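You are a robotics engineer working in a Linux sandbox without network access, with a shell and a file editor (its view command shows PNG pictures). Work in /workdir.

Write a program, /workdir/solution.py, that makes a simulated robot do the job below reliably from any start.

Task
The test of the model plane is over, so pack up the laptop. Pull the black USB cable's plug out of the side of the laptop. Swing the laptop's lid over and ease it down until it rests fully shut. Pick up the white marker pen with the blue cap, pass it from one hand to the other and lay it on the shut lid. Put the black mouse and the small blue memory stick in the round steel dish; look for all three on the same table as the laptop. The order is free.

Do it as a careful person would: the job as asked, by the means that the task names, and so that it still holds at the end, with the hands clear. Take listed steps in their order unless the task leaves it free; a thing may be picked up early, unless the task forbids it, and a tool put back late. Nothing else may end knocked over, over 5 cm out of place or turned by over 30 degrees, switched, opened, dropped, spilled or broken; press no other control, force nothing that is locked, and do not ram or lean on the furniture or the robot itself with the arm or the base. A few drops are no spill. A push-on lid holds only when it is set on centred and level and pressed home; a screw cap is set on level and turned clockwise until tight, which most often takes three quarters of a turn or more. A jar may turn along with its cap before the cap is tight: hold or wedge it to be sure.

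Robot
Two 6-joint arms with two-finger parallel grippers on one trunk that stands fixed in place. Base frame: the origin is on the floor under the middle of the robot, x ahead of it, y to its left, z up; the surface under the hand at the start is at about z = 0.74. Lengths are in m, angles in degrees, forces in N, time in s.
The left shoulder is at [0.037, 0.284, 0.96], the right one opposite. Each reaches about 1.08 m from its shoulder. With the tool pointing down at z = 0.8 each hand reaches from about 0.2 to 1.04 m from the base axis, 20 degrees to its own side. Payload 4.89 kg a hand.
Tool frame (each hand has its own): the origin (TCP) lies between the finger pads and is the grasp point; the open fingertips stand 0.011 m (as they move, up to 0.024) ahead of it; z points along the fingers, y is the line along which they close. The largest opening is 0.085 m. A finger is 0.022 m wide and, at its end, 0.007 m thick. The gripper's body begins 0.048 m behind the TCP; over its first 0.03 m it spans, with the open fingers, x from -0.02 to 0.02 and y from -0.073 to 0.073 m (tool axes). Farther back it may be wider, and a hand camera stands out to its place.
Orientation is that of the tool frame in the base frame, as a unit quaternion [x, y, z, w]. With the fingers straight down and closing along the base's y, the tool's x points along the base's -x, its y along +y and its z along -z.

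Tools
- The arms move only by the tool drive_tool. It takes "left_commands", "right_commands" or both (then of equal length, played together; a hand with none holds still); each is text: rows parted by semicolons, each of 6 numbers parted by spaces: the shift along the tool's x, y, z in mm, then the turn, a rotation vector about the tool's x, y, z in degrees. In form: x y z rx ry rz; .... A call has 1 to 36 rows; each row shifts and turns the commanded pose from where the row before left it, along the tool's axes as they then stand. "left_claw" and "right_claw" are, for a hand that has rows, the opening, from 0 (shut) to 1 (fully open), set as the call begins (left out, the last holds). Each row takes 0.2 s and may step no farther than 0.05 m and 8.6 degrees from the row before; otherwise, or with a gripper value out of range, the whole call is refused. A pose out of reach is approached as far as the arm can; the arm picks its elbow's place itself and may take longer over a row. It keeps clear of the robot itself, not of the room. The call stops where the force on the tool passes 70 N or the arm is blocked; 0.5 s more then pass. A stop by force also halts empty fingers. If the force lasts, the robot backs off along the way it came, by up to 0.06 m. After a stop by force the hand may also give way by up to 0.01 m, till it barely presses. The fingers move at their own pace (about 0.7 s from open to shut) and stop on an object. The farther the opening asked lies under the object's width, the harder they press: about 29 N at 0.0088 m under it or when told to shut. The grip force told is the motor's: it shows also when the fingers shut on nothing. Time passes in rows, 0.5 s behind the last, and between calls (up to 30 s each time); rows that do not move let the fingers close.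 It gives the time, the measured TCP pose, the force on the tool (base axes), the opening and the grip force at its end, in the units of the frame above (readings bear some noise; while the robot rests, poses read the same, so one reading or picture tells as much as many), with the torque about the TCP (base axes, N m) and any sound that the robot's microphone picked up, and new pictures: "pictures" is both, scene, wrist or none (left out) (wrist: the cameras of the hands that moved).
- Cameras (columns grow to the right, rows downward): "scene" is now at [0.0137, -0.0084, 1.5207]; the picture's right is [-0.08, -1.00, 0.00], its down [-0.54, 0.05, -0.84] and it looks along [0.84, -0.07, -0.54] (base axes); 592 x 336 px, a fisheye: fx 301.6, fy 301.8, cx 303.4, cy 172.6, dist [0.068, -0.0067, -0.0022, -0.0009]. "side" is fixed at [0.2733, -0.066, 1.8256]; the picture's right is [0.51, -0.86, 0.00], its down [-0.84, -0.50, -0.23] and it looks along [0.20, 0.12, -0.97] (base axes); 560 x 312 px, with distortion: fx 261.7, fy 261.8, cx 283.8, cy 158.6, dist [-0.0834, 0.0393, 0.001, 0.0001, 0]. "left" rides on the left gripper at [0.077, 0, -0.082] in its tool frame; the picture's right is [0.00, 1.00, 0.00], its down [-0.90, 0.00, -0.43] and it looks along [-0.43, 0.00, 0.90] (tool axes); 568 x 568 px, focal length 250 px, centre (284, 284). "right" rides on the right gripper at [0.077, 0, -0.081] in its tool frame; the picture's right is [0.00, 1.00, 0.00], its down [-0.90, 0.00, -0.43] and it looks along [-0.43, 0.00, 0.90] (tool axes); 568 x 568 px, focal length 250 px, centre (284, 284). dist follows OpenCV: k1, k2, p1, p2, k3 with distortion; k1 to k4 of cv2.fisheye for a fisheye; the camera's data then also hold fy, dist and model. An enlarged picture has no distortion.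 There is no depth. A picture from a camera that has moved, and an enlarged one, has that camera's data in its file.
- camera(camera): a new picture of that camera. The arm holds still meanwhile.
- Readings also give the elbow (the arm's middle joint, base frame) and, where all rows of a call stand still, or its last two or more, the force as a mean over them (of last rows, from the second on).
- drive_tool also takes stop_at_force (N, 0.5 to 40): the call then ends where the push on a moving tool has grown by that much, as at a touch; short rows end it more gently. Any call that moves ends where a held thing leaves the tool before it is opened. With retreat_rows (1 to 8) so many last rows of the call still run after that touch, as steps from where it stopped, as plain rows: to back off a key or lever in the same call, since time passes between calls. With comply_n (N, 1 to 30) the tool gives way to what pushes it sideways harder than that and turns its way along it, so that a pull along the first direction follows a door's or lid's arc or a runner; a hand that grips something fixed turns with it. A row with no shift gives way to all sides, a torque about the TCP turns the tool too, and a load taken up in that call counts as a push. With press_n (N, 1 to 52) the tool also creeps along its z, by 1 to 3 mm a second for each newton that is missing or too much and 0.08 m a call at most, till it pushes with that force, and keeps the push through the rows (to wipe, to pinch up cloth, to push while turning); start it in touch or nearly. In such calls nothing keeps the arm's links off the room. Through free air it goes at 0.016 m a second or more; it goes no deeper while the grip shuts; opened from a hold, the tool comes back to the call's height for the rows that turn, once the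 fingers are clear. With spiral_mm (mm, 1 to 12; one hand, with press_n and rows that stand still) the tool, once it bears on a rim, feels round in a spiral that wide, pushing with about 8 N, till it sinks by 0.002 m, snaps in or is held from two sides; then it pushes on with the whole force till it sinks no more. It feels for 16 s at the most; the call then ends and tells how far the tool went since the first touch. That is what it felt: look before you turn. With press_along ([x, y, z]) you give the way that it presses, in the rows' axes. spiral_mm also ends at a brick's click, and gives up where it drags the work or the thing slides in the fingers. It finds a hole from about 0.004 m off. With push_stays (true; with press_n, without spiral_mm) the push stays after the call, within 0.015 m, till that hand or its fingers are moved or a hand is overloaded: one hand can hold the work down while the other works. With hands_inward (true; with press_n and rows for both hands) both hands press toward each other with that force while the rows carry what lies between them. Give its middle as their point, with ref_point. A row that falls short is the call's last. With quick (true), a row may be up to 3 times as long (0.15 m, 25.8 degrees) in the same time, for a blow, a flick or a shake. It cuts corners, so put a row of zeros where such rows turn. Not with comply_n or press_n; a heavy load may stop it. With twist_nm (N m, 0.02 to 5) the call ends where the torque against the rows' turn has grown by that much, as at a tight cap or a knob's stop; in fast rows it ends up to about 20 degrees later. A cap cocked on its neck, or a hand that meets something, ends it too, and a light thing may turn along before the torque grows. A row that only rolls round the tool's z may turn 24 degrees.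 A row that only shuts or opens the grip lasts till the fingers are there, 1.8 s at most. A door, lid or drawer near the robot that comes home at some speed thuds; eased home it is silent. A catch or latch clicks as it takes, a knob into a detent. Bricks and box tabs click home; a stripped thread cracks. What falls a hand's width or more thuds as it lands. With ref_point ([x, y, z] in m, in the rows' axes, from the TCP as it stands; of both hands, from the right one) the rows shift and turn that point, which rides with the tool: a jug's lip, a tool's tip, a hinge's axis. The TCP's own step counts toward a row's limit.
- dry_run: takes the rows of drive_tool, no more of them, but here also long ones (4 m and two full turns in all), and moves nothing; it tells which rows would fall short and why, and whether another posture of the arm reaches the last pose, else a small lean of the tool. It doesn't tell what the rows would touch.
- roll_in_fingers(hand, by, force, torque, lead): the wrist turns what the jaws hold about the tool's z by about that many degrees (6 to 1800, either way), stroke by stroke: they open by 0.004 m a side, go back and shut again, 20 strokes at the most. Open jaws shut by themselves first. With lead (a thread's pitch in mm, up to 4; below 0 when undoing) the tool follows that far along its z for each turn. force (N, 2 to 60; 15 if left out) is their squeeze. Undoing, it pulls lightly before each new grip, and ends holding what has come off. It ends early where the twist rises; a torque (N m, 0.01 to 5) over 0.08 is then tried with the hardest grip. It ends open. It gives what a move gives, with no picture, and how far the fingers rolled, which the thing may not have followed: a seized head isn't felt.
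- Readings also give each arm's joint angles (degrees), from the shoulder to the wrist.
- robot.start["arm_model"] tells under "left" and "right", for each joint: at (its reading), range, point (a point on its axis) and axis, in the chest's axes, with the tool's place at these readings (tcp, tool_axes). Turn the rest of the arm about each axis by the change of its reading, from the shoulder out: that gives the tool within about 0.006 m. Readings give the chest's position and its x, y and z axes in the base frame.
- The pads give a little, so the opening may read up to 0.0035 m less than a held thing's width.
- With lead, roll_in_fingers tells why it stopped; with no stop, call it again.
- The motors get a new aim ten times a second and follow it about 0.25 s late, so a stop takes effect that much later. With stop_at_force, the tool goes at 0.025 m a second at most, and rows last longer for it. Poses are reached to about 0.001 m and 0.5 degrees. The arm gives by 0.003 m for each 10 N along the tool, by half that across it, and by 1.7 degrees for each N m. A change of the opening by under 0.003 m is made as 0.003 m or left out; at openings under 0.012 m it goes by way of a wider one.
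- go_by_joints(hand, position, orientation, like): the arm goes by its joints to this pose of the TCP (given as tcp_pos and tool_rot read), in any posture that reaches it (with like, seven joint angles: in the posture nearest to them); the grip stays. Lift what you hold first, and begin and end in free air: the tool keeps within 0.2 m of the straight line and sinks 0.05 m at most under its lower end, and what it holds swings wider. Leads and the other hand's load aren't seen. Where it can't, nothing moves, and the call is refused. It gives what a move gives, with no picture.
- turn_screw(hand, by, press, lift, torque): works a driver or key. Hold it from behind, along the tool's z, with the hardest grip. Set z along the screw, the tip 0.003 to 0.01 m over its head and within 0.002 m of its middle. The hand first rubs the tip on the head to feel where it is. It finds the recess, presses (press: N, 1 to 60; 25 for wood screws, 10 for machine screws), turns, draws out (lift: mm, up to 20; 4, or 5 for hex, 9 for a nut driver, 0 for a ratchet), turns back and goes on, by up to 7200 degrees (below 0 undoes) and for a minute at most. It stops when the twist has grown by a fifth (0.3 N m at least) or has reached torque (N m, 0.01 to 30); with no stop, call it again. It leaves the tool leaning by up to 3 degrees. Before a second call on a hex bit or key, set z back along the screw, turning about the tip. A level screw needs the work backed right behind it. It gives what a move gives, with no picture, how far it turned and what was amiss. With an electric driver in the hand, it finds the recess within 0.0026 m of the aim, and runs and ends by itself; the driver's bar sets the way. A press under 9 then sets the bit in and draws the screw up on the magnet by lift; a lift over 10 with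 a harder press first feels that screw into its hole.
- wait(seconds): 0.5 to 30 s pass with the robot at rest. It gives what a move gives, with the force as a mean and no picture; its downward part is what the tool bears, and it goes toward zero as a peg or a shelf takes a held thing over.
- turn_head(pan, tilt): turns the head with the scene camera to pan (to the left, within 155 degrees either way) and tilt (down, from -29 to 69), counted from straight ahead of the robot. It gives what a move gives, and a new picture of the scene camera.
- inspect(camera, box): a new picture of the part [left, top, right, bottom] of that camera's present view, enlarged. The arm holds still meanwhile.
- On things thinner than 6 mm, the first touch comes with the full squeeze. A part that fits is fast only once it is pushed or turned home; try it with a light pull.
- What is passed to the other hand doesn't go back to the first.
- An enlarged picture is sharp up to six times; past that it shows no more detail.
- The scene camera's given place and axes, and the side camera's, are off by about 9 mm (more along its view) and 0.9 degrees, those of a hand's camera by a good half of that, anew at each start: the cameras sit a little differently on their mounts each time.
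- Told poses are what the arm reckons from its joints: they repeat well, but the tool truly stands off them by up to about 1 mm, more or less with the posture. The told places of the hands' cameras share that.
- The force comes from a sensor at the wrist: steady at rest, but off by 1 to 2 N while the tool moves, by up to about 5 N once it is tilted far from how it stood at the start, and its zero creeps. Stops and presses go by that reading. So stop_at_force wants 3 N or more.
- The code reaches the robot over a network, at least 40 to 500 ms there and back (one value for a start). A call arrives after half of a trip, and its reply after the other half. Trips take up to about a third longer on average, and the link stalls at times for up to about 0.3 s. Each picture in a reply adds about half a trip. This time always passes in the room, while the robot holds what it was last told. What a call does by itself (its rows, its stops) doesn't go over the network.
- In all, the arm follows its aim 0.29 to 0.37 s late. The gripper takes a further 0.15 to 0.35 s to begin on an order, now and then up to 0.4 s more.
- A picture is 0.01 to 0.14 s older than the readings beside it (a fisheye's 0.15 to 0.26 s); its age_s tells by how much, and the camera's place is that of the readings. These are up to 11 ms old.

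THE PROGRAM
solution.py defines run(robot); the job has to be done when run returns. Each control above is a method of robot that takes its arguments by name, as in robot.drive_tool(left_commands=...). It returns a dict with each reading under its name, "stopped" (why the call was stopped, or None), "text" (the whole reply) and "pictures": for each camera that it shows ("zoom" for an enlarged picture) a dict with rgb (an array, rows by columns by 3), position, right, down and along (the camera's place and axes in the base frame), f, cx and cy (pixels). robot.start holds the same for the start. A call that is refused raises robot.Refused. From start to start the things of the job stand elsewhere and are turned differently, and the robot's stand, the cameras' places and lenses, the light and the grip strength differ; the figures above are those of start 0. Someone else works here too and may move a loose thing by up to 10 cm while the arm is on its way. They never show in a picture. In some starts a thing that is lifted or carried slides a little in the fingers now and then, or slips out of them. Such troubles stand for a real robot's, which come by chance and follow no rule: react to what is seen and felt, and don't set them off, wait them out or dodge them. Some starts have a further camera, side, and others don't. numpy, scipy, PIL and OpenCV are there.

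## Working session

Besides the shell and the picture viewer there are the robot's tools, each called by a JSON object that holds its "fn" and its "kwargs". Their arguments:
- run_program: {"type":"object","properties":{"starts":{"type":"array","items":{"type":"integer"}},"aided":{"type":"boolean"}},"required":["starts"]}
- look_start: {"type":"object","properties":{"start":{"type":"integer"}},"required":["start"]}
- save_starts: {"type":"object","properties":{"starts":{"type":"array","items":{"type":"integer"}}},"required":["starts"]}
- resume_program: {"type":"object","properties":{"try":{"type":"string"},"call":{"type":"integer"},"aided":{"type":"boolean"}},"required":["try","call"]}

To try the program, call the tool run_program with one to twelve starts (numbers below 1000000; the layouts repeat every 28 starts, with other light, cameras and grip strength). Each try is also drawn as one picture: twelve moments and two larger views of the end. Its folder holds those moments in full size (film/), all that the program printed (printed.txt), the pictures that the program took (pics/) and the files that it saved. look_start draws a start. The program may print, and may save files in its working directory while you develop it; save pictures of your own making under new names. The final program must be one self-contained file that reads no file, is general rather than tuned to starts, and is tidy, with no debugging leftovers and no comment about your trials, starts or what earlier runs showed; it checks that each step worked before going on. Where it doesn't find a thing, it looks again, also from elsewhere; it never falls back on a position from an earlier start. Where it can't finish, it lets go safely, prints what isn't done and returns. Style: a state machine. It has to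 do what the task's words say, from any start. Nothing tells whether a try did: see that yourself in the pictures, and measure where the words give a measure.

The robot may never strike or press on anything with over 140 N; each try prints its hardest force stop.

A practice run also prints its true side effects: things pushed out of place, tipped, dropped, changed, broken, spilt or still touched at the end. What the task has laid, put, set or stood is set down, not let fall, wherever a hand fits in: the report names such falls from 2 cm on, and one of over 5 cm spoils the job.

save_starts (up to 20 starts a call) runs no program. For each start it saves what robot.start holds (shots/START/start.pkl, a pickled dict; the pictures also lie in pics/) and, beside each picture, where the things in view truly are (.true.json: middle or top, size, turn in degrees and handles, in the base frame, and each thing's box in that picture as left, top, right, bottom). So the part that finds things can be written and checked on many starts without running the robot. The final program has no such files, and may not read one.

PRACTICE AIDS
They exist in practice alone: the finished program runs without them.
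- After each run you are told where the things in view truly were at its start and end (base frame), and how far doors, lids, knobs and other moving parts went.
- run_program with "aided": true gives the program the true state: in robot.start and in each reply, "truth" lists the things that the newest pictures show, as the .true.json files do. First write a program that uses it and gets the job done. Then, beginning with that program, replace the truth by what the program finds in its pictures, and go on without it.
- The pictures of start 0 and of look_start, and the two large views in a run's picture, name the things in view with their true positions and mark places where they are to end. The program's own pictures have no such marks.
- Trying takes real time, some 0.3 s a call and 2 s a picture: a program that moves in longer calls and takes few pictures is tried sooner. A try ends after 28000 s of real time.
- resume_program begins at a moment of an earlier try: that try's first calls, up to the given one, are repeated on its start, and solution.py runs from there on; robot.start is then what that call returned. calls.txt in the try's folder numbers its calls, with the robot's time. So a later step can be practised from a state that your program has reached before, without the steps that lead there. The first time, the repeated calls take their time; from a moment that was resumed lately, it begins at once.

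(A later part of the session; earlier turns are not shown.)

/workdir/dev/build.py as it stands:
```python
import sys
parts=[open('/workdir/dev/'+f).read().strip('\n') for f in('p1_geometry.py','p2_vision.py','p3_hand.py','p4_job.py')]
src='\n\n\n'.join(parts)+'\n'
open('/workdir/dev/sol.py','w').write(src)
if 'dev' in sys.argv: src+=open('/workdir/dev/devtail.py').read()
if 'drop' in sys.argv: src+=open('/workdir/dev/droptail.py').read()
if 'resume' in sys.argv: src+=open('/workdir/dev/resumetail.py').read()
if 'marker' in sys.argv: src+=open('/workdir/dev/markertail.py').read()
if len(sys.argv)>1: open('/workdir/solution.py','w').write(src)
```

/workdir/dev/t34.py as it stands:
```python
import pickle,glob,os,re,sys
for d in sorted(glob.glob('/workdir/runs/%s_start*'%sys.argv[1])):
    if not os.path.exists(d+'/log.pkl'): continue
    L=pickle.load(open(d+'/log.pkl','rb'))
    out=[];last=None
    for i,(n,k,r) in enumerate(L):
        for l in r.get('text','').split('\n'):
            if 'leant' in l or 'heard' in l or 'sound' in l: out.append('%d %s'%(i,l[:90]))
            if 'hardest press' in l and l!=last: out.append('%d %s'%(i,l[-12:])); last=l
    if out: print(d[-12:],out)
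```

{"fn": "run_program", "kwargs": {"starts": [229,230,231,232,233,234,235]}}

```text
start 229: the program ran to its end; ended at 481 s after 247 calls; force stops 0; side effects: none; picture: runs/031_start229/film.png
truly, at the start (base frame, m): large data plug middle [0.535, -0.094, 0.748], turned -2.0 degrees; laptop lid middle [0.615, 0.074, 0.859], turned to 108.1 degrees (shut 0.0, open 130.0); marker pen middle [0.47, 0.3, 0.749], turned -180.0 degrees; laptop middle [0.473, 0.079, 0.747], turned 88.0 degrees; wireless mouse middle [0.436, -0.191, 0.758], turned 69.0 degrees; dish top [0.91, -0.065, 0.754], turned 90.0 degrees; usb stick middle [0.4, -0.29, 0.744], turned 90.0 degrees; steel parts dish middle [0.91, -0.065, 0.761], turned 90.0 degrees; soldering station plug middle [0.422, 0.4, 0.818], turned 90.0 degrees; caps key middle [0.508, 0.204, 0.756], slid to -0.0 (shut 0.0, open 0.001); ctrl key middle [0.468, 0.211, 0.756], slid to -0.0 (shut 0.0, open 0.001); tab key middle [0.527, 0.206, 0.756], slid to -0.0 (shut 0.0, open 0.001); shift key middle [0.488, 0.2, 0.756], slid to -0.0 (shut 0.0, open 0.001); esc key middle [0.546, 0.21, 0.756], slid to -0.0 (shut 0.0, open 0.001); fn key middle [0.467, 0.19, 0.756], slid to -0.0 (shut 0.0, open 0.001); soldering station middle [0.585, 0.4, 0.786], turned 90.0 degrees
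truly, at the end (base frame, m): large data plug middle [0.533, -0.127, 0.745], turned -1.0 degrees; laptop lid middle [0.473, 0.079, 0.76], turned to -0.0 degrees (shut 0.0, open 130.0); marker pen middle [0.474, 0.082, 0.77], turned 178.0 degrees; laptop middle [0.473, 0.079, 0.747], turned 88.0 degrees; wireless mouse middle [0.897, -0.054, 0.772], turned -142.0 degrees; dish top [0.91, -0.065, 0.754], turned 90.0 degrees; usb stick middle [0.931, -0.097, 0.758], turned 38.0 degrees; steel parts dish middle [0.91, -0.065, 0.761], turned 90.0 degrees; hot glue gun plug middle [0.422, 0.65, 0.818], turned 90.0 degrees; soldering station plug middle [0.422, 0.4, 0.818], turned 90.0 degrees; hot glue gun cord middle [0.494, 0.634, 0.748]; soldering iron middle [0.615, 0.52, 0.785], turned -180.0 degrees; rudder middle [0.715, -0.541, 0.834], turned to 0.0 degrees (shut 0.0, open 30.0); left aileron middle [0.507, -0.415, 0.768], turned to -0.0 degrees (shut 0.0, open 30.0); short flat screwdriver middle [0.412, -0.441, 0.747], turned 98.0 degrees; short cross-head screwdriver middle [0.422, -0.435, 0.747], turned 98.0 degrees
truly, parts that move: laptop lid turns from 0 (shut) to 130 (open) degrees: 108.1 at the start, -0 to 108.1 on the way, -0 at the end; caps key slides from 0 (shut) to 1 (open) mm: -0 at the start, -0 to -0 on the way, -0 at the end; ctrl key slides from 0 (shut) to 1 (open) mm: -0 at the start, -0 to -0 on the way, -0 at the end; tab key slides from 0 (shut) to 1 (open) mm: -0 at the start, -0 to -0 on the way, -0 at the end; shift key slides from 0 (shut) to 1 (open) mm: -0 at the start, -0 to -0 on the way, -0 at the end; esc key slides from 0 (shut) to 1 (open) mm: -0 at the start, -0 to -0 on the way, -0 at the end; fn key slides from 0 (shut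) to 1 (open) mm: -0 at the start, -0 to -0 on the way, -0 at the end; rudder turns from 0 (shut) to 30 (open) degrees: 0 at the start, 0 to 0 on the way, 0 at the end
GRASP: the marker no longer lies where it was
The laptop is packed up.

start 230: the program ran to its end; ended at 459 s after 219 calls; force stops 0; side effects: none; picture: runs/031_start230/film.png
truly, at the start (base frame, m): large data plug middle [0.563, -0.067, 0.748], turned 0.0 degrees; laptop lid middle [0.637, 0.103, 0.859], turned to 108.0 degrees (shut 0.0, open 130.0); marker pen middle [0.468, 0.288, 0.749], turned -178.0 degrees; laptop middle [0.495, 0.103, 0.747], turned 90.0 degrees; wireless mouse middle [0.436, -0.191, 0.758], turned 69.0 degrees; dish top [0.935, -0.044, 0.754], turned 6.0 degrees; usb stick middle [0.4, -0.29, 0.744], turned 90.0 degrees; steel parts dish middle [0.935, -0.044, 0.761], turned 6.0 degrees; soldering station plug middle [0.422, 0.4, 0.818], turned 90.0 degrees; right mouse button middle [0.454, -0.172, 0.764], slid to -0.0 (shut 0.0, open 0.001); left mouse button middle [0.435, -0.165, 0.764], slid to -0.0 (shut 0.0, open 0.001); servo power cable middle [0.521, -0.172, 0.746]; small data plug middle [0.612, -0.229, 0.754], turned -159.0 degrees; usb data cable middle [0.545, -0.166, 0.746]; cross servo horn middle [0.57, -0.208, 0.742], turned 112.0 degrees; white jumper wire middle [0.547, -0.15, 0.741]
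truly, at the end (base frame, m): large data plug middle [0.566, -0.101, 0.746], turned -8.0 degrees; laptop lid middle [0.495, 0.103, 0.76], turned to -0.0 degrees (shut 0.0, open 130.0); marker pen middle [0.495, 0.105, 0.772], turned 0.0 degrees; laptop middle [0.495, 0.103, 0.747], turned 90.0 degrees; wireless mouse middle [0.923, -0.035, 0.772], turned -141.0 degrees; dish top [0.935, -0.045, 0.754], turned 6.0 degrees; usb stick middle [0.957, -0.077, 0.758], turned 39.0 degrees; steel parts dish middle [0.935, -0.045, 0.761], turned 6.0 degrees; hot glue gun plug middle [0.422, 0.65, 0.818], turned 90.0 degrees; soldering station plug middle [0.422, 0.4, 0.818], turned 90.0 degrees; hot glue gun cord middle [0.494, 0.634, 0.748]; soldering iron middle [0.615, 0.52, 0.785], turned -180.0 degrees; rudder middle [0.715, -0.541, 0.834], turned to 0.0 degrees (shut 0.0, open 30.0); left aileron middle [0.507, -0.415, 0.768], turned to -0.0 degrees (shut 0.0, open 30.0); short flat screwdriver middle [0.412, -0.441, 0.747], turned 98.0 degrees; short cross-head screwdriver middle [0.422, -0.435, 0.747], turned 98.0 degrees
truly, parts that move: laptop lid turns from 0 (shut) to 130 (open) degrees: 108 at the start, -0 to 108 on the way, -0 at the end; right mouse button slides from 0 (shut) to 1 (open) mm: -0 at the start, -0 to -0 on the way, -0 at the end; left mouse button slides from 0 (shut) to 1 (open) mm: -0 at the start, -0 to -0 on the way, -0 at the end; rudder turns from 0 (shut) to 30 (open) degrees: 0 at the start, 0 to 0 on the way, 0 at the end; left aileron turns from 0 (shut) to 30 (open) degrees: -0 at the start, -0 to -0 on the way, -0 at the end; left elevator turns from 0 (shut) to 30 (open) degrees: -0 at the start, -0 to -0 on the way, -0 at the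 end; multimeter dial turns from -60 (shut) to 60 (open) degrees: -60 at the start, -60 to -60 on the way, -60 at the end; seven key slides from 0 (shut) to 1 (open) mm: -0 at the start, -0 to -0 on the way, -0 at the end
The laptop is packed up.

start 231: the program ran to its end; ended at 509 s after 217 calls; force stops 0; side effects: none; picture: runs/031_start231/film.png
truly, at the start (base frame, m): large data plug middle [0.613, -0.117, 0.748], turned 0.0 degrees; laptop lid middle [0.687, 0.053, 0.859], turned to 108.0 degrees (shut 0.0, open 130.0); marker pen middle [0.52, 0.25, 0.749], turned -180.0 degrees; laptop middle [0.545, 0.053, 0.747], turned 90.0 degrees; wireless mouse middle [0.486, -0.241, 0.758], turned 69.0 degrees; dish top [0.978, -0.107, 0.754], turned -94.0 degrees; usb stick middle [0.45, -0.34, 0.744], turned 90.0 degrees; steel parts dish middle [0.978, -0.107, 0.761], turned -94.0 degrees; alt key middle [0.535, 0.127, 0.756], slid to -0.0 (shut 0.0, open 0.001); menu key middle [0.535, 0.146, 0.756], slid to -0.0 (shut 0.0, open 0.001); space key middle [0.535, 0.063, 0.756], slid to -0.0 (shut 0.0, open 0.001); fn key middle [0.535, 0.165, 0.756], slid to -0.0 (shut 0.0, open 0.001); letter c key middle [0.556, 0.106, 0.756], slid to -0.0 (shut 0.0, open 0.001); letter x key middle [0.556, 0.125, 0.756], slid to -0.0 (shut 0.0, open 0.001); soldering station plug middle [0.472, 0.35, 0.818], turned 90.0 degrees; letter v key middle [0.556, 0.087, 0.756], slid to -0.0 (shut 0.0, open 0.001)
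truly, at the end (base frame, m): large data plug middle [0.614, -0.152, 0.746], turned -8.0 degrees; laptop lid middle [0.545, 0.053, 0.76], turned to -0.0 degrees (shut 0.0, open 130.0); marker pen middle [0.544, 0.05, 0.77], turned -178.0 degrees; laptop middle [0.545, 0.053, 0.747], turned 90.0 degrees; wireless mouse middle [0.962, -0.097, 0.772], turned 36.0 degrees; dish top [0.978, -0.107, 0.754], turned -94.0 degrees; usb stick middle [0.994, -0.138, 0.758], turned 35.0 degrees; steel parts dish middle [0.978, -0.107, 0.761], turned -94.0 degrees; short flat screwdriver middle [0.462, -0.491, 0.747], turned 98.0 degrees; long cross-head screwdriver middle [0.449, -0.483, 0.748], turned 98.0 degrees; short cross-head screwdriver middle [0.472, -0.485, 0.747], turned 98.0 degrees; soldering station plug middle [0.472, 0.35, 0.818], turned 90.0 degrees; narrow flat screwdriver middle [0.482, -0.476, 0.748], turned 98.0 degrees; left aileron middle [0.557, -0.465, 0.768], turned to -0.0 degrees (shut 0.0, open 30.0); wide flat screwdriver middle [0.494, -0.474, 0.748], turned 98.0 degrees; hot glue gun cord middle [0.544, 0.584, 0.748]
truly, parts that move: laptop lid turns from 0 (shut) to 130 (open) degrees: 108 at the start, -0 to 108 on the way, -0 at the end; alt key slides from 0 (shut) to 1 (open) mm: -0 at the start, -0 to -0 on the way, -0 at the end; menu key slides from 0 (shut) to 1 (open) mm: -0 at the start, -0 to -0 on the way, -0 at the end; space key slides from 0 (shut) to 1 (open) mm: -0 at the start, -0 to -0 on the way, -0 at the end; fn key slides from 0 (shut) to 1 (open) mm: -0 at the start, -0 to -0 on the way, -0 at the end; letter c key slides from 0 (shut) to 1 (open) mm: -0 at the start, -0 to -0 on the way, -0 at the end; letter x key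 slides from 0 (shut) to 1 (open) mm: -0 at the start, -0 to -0 on the way, -0 at the end; letter v key slides from 0 (shut) to 1 (open) mm: -0 at the start, -0 to -0 on the way, -0 at the end
The laptop is packed up.

start 232: the program ran to its end; ended at 432 s after 217 calls; force stops 0; side effects: none; picture: runs/031_start232/film.png
truly, at the start (base frame, m): large data plug middle [0.613, -0.067, 0.748], turned 0.0 degrees; laptop lid middle [0.687, 0.103, 0.859], turned to 108.0 degrees (shut 0.0, open 130.0); marker pen middle [0.61, 0.307, 0.749], turned -10.0 degrees; laptop middle [0.545, 0.103, 0.747], turned 90.0 degrees; wireless mouse middle [0.486, -0.191, 0.758], turned 69.0 degrees; dish top [1.037, -0.05, 0.754], turned 171.0 degrees; usb stick middle [0.45, -0.29, 0.744], turned 90.0 degrees; steel parts dish middle [1.037, -0.05, 0.761], turned 171.0 degrees; soldering station plug middle [0.472, 0.4, 0.818], turned 90.0 degrees; right mouse button middle [0.504, -0.172, 0.764], slid to -0.0 (shut 0.0, open 0.001); ctrl key middle [0.535, 0.235, 0.756], slid to -0.0 (shut 0.0, open 0.001); fn key middle [0.535, 0.215, 0.756], slid to -0.0 (shut 0.0, open 0.001); left mouse button middle [0.485, -0.165, 0.764], slid to -0.0 (shut 0.0, open 0.001); menu key middle [0.535, 0.196, 0.756], slid to -0.0 (shut 0.0, open 0.001); shift key middle [0.556, 0.225, 0.756], slid to -0.0 (shut 0.0, open 0.001); mouse wheel middle [0.496, -0.166, 0.761], turned to -0.0 degrees (shut 0.0, open 360.0)
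truly, at the end (base frame, m): large data plug middle [0.615, -0.101, 0.746], turned -8.0 degrees; laptop lid middle [0.545, 0.104, 0.76], turned to -0.0 degrees (shut 0.0, open 130.0); marker pen middle [0.546, 0.103, 0.772], turned 0.0 degrees; laptop middle [0.545, 0.104, 0.747], turned 90.0 degrees; wireless mouse middle [1.041, -0.066, 0.772], turned 38.0 degrees; dish top [1.037, -0.05, 0.754], turned 171.0 degrees; usb stick middle [1.011, -0.024, 0.758], turned 37.0 degrees; steel parts dish middle [1.037, -0.05, 0.761], turned 171.0 degrees; hot glue gun plug middle [0.472, 0.65, 0.818], turned 90.0 degrees; soldering station plug middle [0.472, 0.4, 0.818], turned 90.0 degrees; hot glue gun cord middle [0.544, 0.634, 0.748]; short flat screwdriver middle [0.462, -0.441, 0.747], turned 98.0 degrees; long cross-head screwdriver middle [0.449, -0.433, 0.748], turned 98.0 degrees; short cross-head screwdriver middle [0.472, -0.435, 0.747], turned 98.0 degrees; narrow flat screwdriver middle [0.482, -0.426, 0.748], turned 98.0 degrees; wide flat screwdriver middle [0.494, -0.424, 0.748], turned 98.0 degrees
truly, parts that move: laptop lid turns from 0 (shut) to 130 (open) degrees: 108 at the start, -0 to 108 on the way, -0 at the end; right mouse button slides from 0 (shut) to 1 (open) mm: -0 at the start, -0 to -0 on the way, -0 at the end; ctrl key slides from 0 (shut) to 1 (open) mm: -0 at the start, -0 to -0 on the way, -0 at the end; fn key slides from 0 (shut) to 1 (open) mm: -0 at the start, -0 to -0 on the way, -0 at the end; left mouse button slides from 0 (shut) to 1 (open) mm: -0 at the start, -0 to -0 on the way, -0 at the end; menu key slides from 0 (shut) to 1 (open) mm: -0 at the start, -0 to -0 on the way, -0 at the end; shift key slides from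 0 (shut) to 1 (open) mm: -0 at the start, -0 to -0 on the way, -0 at the end; mouse wheel turns from 0 (shut) to 360 (open) degrees: -0 at the start, -0 to -0 on the way, -0 at the end
The laptop is packed up.

start 233: the program ran to its end; ended at 436 s after 217 calls; force stops 0; side effects: none; picture: runs/031_start233/film.png
truly, at the start (base frame, m): large data plug middle [0.613, -0.067, 0.748], turned 0.0 degrees; laptop lid middle [0.687, 0.103, 0.859], turned to 108.0 degrees (shut 0.0, open 130.0); marker pen middle [0.533, 0.31, 0.749], turned 178.0 degrees; laptop middle [0.545, 0.103, 0.747], turned 90.0 degrees; wireless mouse middle [0.486, -0.191, 0.758], turned 69.0 degrees; dish top [1.022, -0.052, 0.754], turned -87.0 degrees; usb stick middle [0.45, -0.29, 0.744], turned 90.0 degrees; steel parts dish middle [1.022, -0.052, 0.761], turned -87.0 degrees; alt key middle [0.535, 0.177, 0.756], slid to -0.0 (shut 0.0, open 0.001); menu key middle [0.535, 0.196, 0.756], slid to -0.0 (shut 0.0, open 0.001); letter x key middle [0.556, 0.175, 0.756], slid to -0.0 (shut 0.0, open 0.001); letter c key middle [0.556, 0.156, 0.756], slid to -0.0 (shut 0.0, open 0.001); letter z key middle [0.556, 0.194, 0.756], slid to -0.0 (shut 0.0, open 0.001); fn key middle [0.535, 0.215, 0.756], slid to -0.0 (shut 0.0, open 0.001); letter d key middle [0.575, 0.166, 0.756], slid to -0.0 (shut 0.0, open 0.001); letter s key middle [0.575, 0.184, 0.756], slid to -0.0 (shut 0.0, open 0.001)
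truly, at the end (base frame, m): large data plug middle [0.616, -0.101, 0.746], turned -8.0 degrees; laptop lid middle [0.545, 0.104, 0.76], turned to -0.0 degrees (shut 0.0, open 130.0); marker pen middle [0.545, 0.096, 0.77], turned -176.0 degrees; laptop middle [0.545, 0.104, 0.747], turned 90.0 degrees; wireless mouse middle [1.009, -0.043, 0.772], turned 37.0 degrees; dish top [1.022, -0.052, 0.754], turned -86.0 degrees; usb stick middle [1.042, -0.084, 0.758], turned 37.0 degrees; steel parts dish middle [1.022, -0.052, 0.761], turned -86.0 degrees; soldering station plug middle [0.472, 0.4, 0.818], turned 90.0 degrees; hot glue gun cord middle [0.544, 0.634, 0.748]; short flat screwdriver middle [0.462, -0.441, 0.747], turned 98.0 degrees; long cross-head screwdriver middle [0.449, -0.433, 0.748], turned 98.0 degrees; short cross-head screwdriver middle [0.472, -0.435, 0.747], turned 98.0 degrees; narrow flat screwdriver middle [0.482, -0.426, 0.748], turned 98.0 degrees; wide flat screwdriver middle [0.494, -0.424, 0.748], turned 98.0 degrees; left aileron middle [0.557, -0.415, 0.768], turned to -0.0 degrees (shut 0.0, open 30.0)
truly, parts that move: laptop lid turns from 0 (shut) to 130 (open) degrees: 108 at the start, -0 to 108 on the way, -0 at the end; alt key slides from 0 (shut) to 1 (open) mm: -0 at the start, -0 to -0 on the way, -0 at the end; menu key slides from 0 (shut) to 1 (open) mm: -0 at the start, -0 to -0 on the way, -0 at the end; letter x key slides from 0 (shut) to 1 (open) mm: -0 at the start, -0 to -0 on the way, -0 at the end; letter c key slides from 0 (shut) to 1 (open) mm: -0 at the start, -0 to -0 on the way, -0 at the end; letter z key slides from 0 (shut) to 1 (open) mm: -0 at the start, -0 to -0 on the way, -0 at the end; fn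 key slides from 0 (shut) to 1 (open) mm: -0 at the start, -0 to -0 on the way, -0 at the end; letter d key slides from 0 (shut) to 1 (open) mm: -0 at the start, -0 to -0 on the way, -0 at the end
The laptop is packed up.

start 234: the program ran to its end; ended at 457 s after 217 calls; force stops 0; side effects: none; picture: runs/031_start234/film.png
truly, at the start (base frame, m): large data plug middle [0.546, -0.103, 0.748], turned 7.0 degrees; laptop lid middle [0.597, 0.075, 0.859], turned to 108.1 degrees (shut 0.0, open 130.0); marker pen middle [0.45, 0.434, 0.749], turned -94.0 degrees; laptop middle [0.456, 0.057, 0.747], turned 97.0 degrees; wireless mouse middle [0.436, -0.24, 0.758], turned 69.0 degrees; dish top [0.959, -0.116, 0.754], turned -97.0 degrees; usb stick middle [0.4, -0.34, 0.744], turned 90.0 degrees; steel parts dish middle [0.959, -0.116, 0.761], turned -97.0 degrees; small data plug middle [0.612, -0.278, 0.754], turned -159.0 degrees; right mouse button middle [0.454, -0.222, 0.764], slid to -0.0 (shut 0.0, open 0.001); left aileron middle [0.507, -0.465, 0.768], turned to -0.0 degrees (shut 0.0, open 30.0); mouse wheel middle [0.446, -0.216, 0.761], turned to -0.0 degrees (shut 0.0, open 360.0); left mouse button middle [0.435, -0.215, 0.764], slid to -0.0 (shut 0.0, open 0.001); cross servo horn middle [0.57, -0.258, 0.742], turned 112.0 degrees; servo power cable middle [0.521, -0.222, 0.746]; usb data cable middle [0.542, -0.21, 0.746]
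truly, at the end (base frame, m): large data plug middle [0.553, -0.14, 0.745], turned -1.0 degrees; laptop lid middle [0.456, 0.057, 0.76], turned to -0.0 degrees (shut 0.0, open 130.0); marker pen middle [0.456, 0.063, 0.77], turned -175.0 degrees; laptop middle [0.456, 0.057, 0.747], turned 97.0 degrees; wireless mouse middle [0.947, -0.102, 0.772], turned -145.0 degrees; dish top [0.959, -0.116, 0.754], turned -97.0 degrees; usb stick middle [0.976, -0.149, 0.758], turned 35.0 degrees; steel parts dish middle [0.959, -0.116, 0.761], turned -97.0 degrees; hot glue gun plug middle [0.422, 0.6, 0.818], turned 90.0 degrees; left aileron middle [0.507, -0.465, 0.768], turned to -0.0 degrees (shut 0.0, open 30.0); hot glue gun cord middle [0.494, 0.585, 0.748]; soldering station plug middle [0.422, 0.35, 0.818], turned 90.0 degrees; short flat screwdriver middle [0.412, -0.491, 0.747], turned 98.0 degrees; short cross-head screwdriver middle [0.422, -0.485, 0.747], turned 98.0 degrees; wide flat screwdriver middle [0.444, -0.474, 0.748], turned 98.0 degrees; narrow flat screwdriver middle [0.432, -0.475, 0.748], turned 98.0 degrees
truly, parts that move: laptop lid turns from 0 (shut) to 130 (open) degrees: 108.1 at the start, -0 to 108.1 on the way, -0 at the end; right mouse button slides from 0 (shut) to 1 (open) mm: -0 at the start, -0 to -0 on the way, -0 at the end; left aileron turns from 0 (shut) to 30 (open) degrees: -0 at the start, -0 to -0 on the way, -0 at the end; mouse wheel turns from 0 (shut) to 360 (open) degrees: -0 at the start, -0 to -0 on the way, -0 at the end; left mouse button slides from 0 (shut) to 1 (open) mm: -0 at the start, -0 to -0 on the way, -0 at the end; rudder turns from 0 (shut) to 30 (open) degrees: 0 at the start, 0 to 0 on the way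, 0 at the end; multimeter dial turns from -60 (shut) to 60 (open) degrees: -60 at the start, -60 to -60 on the way, -60 at the end; space key slides from 0 (shut) to 1 (open) mm: -0 at the start, -0 to -0 on the way, -0 at the end
The laptop is packed up.

start 235: the program ran to its end; ended at 523 s after 223 calls; force stops 0; side effects: none; picture: runs/031_start235/film.png
truly, at the start (base frame, m): large data plug middle [0.512, -0.073, 0.748], turned 4.0 degrees; laptop lid middle [0.575, 0.102, 0.859], turned to 108.1 degrees (shut 0.0, open 130.0); marker pen middle [0.388, 0.31, 0.749], turned -13.0 degrees; laptop middle [0.433, 0.093, 0.747], turned 94.0 degrees; wireless mouse middle [0.386, -0.19, 0.758], turned 69.0 degrees; dish top [0.994, -0.068, 0.754], turned 105.0 degrees; usb stick middle [0.35, -0.29, 0.744], turned 90.0 degrees; steel parts dish middle [0.994, -0.068, 0.761], turned 105.0 degrees; green nine volt battery middle [0.64, 0.235, 0.764], turned 90.0 degrees; soldering station middle [0.535, 0.4, 0.786], turned 90.0 degrees; purple nine volt battery middle [0.65, 0.275, 0.764], turned 100.0 degrees; small data plug middle [0.562, -0.228, 0.754], turned -159.0 degrees; esc key middle [0.492, 0.231, 0.756], slid to -0.0 (shut 0.0, open 0.001); model plane middle [0.609, -0.397, 0.807], turned 111.0 degrees; one key middle [0.493, 0.212, 0.756], slid to -0.0 (shut 0.0, open 0.001); two key middle [0.495, 0.193, 0.756], slid to -0.0 (shut 0.0, open 0.001)
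truly, at the end (base frame, m): large data plug middle [0.518, -0.106, 0.746], turned -5.0 degrees; laptop lid middle [0.433, 0.093, 0.76], turned to -0.0 degrees (shut 0.0, open 130.0); marker pen middle [0.435, 0.088, 0.77], turned -174.0 degrees; laptop middle [0.433, 0.093, 0.747], turned 94.0 degrees; wireless mouse middle [0.982, -0.057, 0.772], turned -143.0 degrees; dish top [0.994, -0.068, 0.754], turned 105.0 degrees; usb stick middle [1.012, -0.102, 0.758], turned -143.0 degrees; steel parts dish middle [0.994, -0.068, 0.761], turned 105.0 degrees; soldering station plug middle [0.372, 0.4, 0.818], turned 90.0 degrees; rudder middle [0.666, -0.54, 0.834], turned to 0.0 degrees (shut 0.0, open 30.0); soldering iron middle [0.565, 0.52, 0.785], turned -180.0 degrees; hot glue gun cord middle [0.444, 0.634, 0.748]; left elevator middle [0.584, -0.571, 0.76], turned to -0.0 degrees (shut 0.0, open 30.0); soldering iron stand middle [0.54, 0.52, 0.77], turned 90.0 degrees; soldering station middle [0.535, 0.4, 0.786], turned 90.0 degrees; left aileron middle [0.457, -0.415, 0.768], turned to -0.0 degrees (shut 0.0, open 30.0)
truly, parts that move: laptop lid turns from 0 (shut) to 130 (open) degrees: 108.1 at the start, -0 to 108.1 on the way, -0 at the end; esc key slides from 0 (shut) to 1 (open) mm: -0 at the start, -0 to -0 on the way, -0 at the end; one key slides from 0 (shut) to 1 (open) mm: -0 at the start, -0 to -0 on the way, -0 at the end; two key slides from 0 (shut) to 1 (open) mm: -0 at the start, -0 to -0 on the way, -0 at the end; rudder turns from 0 (shut) to 30 (open) degrees: 0 at the start, 0 to 0 on the way, 0 at the end; tab key slides from 0 (shut) to 1 (open) mm: -0 at the start, -0 to -0 on the way, -0 at the end; left elevator turns from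 0 (shut) to 30 (open) degrees: -0 at the start, -0 to -0 on the way, -0 at the end; left aileron turns from 0 (shut) to 30 (open) degrees: -0 at the start, -0 to -0 on the way, -0 at the end
The laptop is packed up.
```

```bash
cd /workdir/dev && python3 t34.py '031*' 2>&1 | tail -30; grep -h "heard" /workdir/runs/031*/notes.txt | sed 's/^ *[0-9]* //' | sort | uniq -c
```

```text
031_start229 ['144 heard: pop']
031_start230 ['144 heard: pop']
031_start231 ['144 heard: pop']
031_start232 ['144 heard: pop']
031_start233 ['144 heard: pop']
031_start234 ['144 heard: pop']
031_start235 ['144 heard: pop']
      7 ['heard: pop']
```

View /workdir/runs/031_start234/film.png

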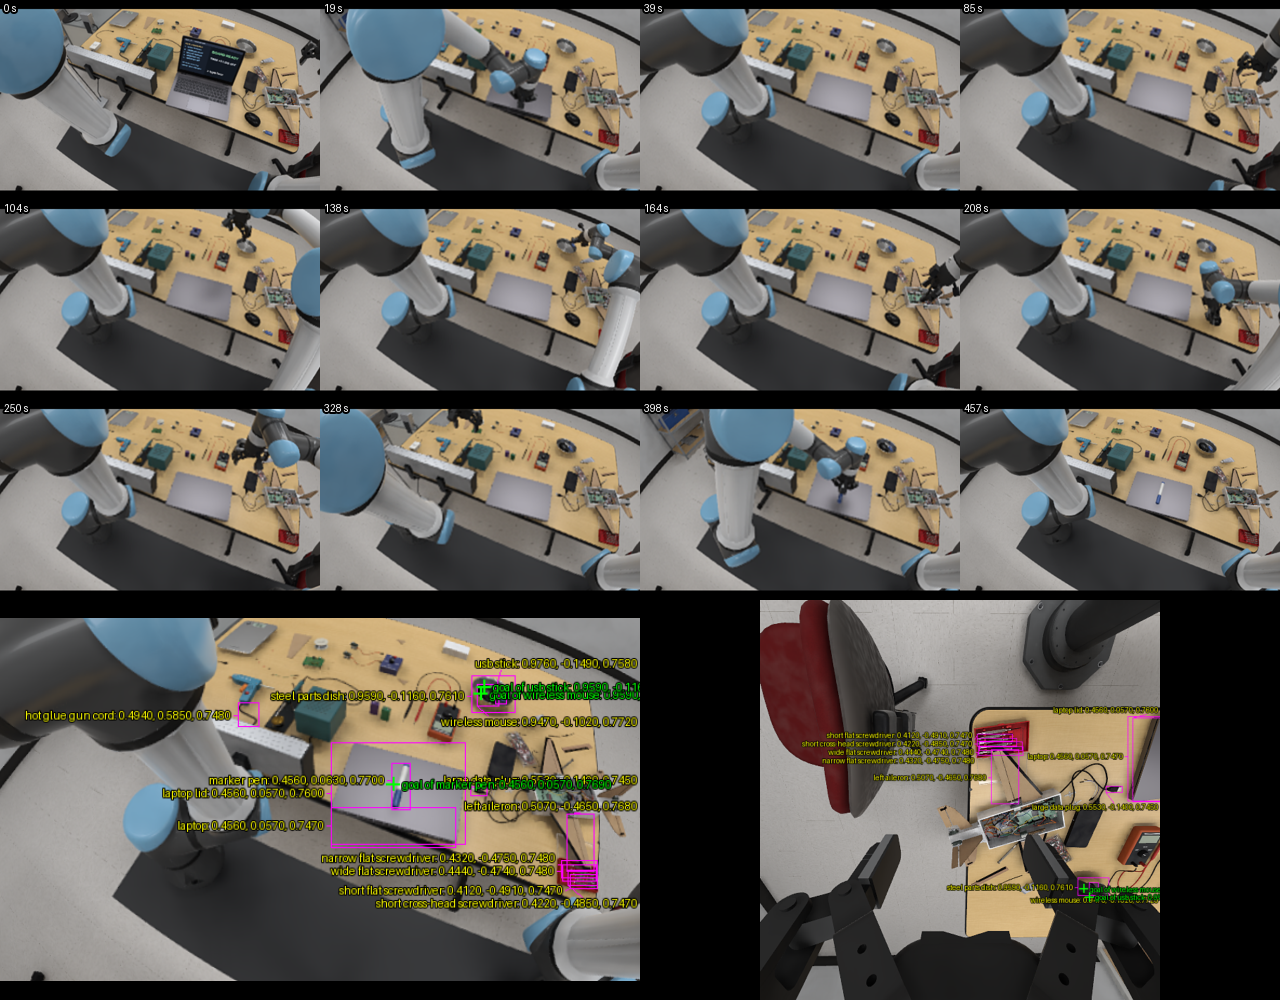

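```bash
cd /workdir/dev && mkdir -p bak031 && cp p[1-4]*.py bak031/ && python3 build.py dev drop
```

```text
(no output)
```

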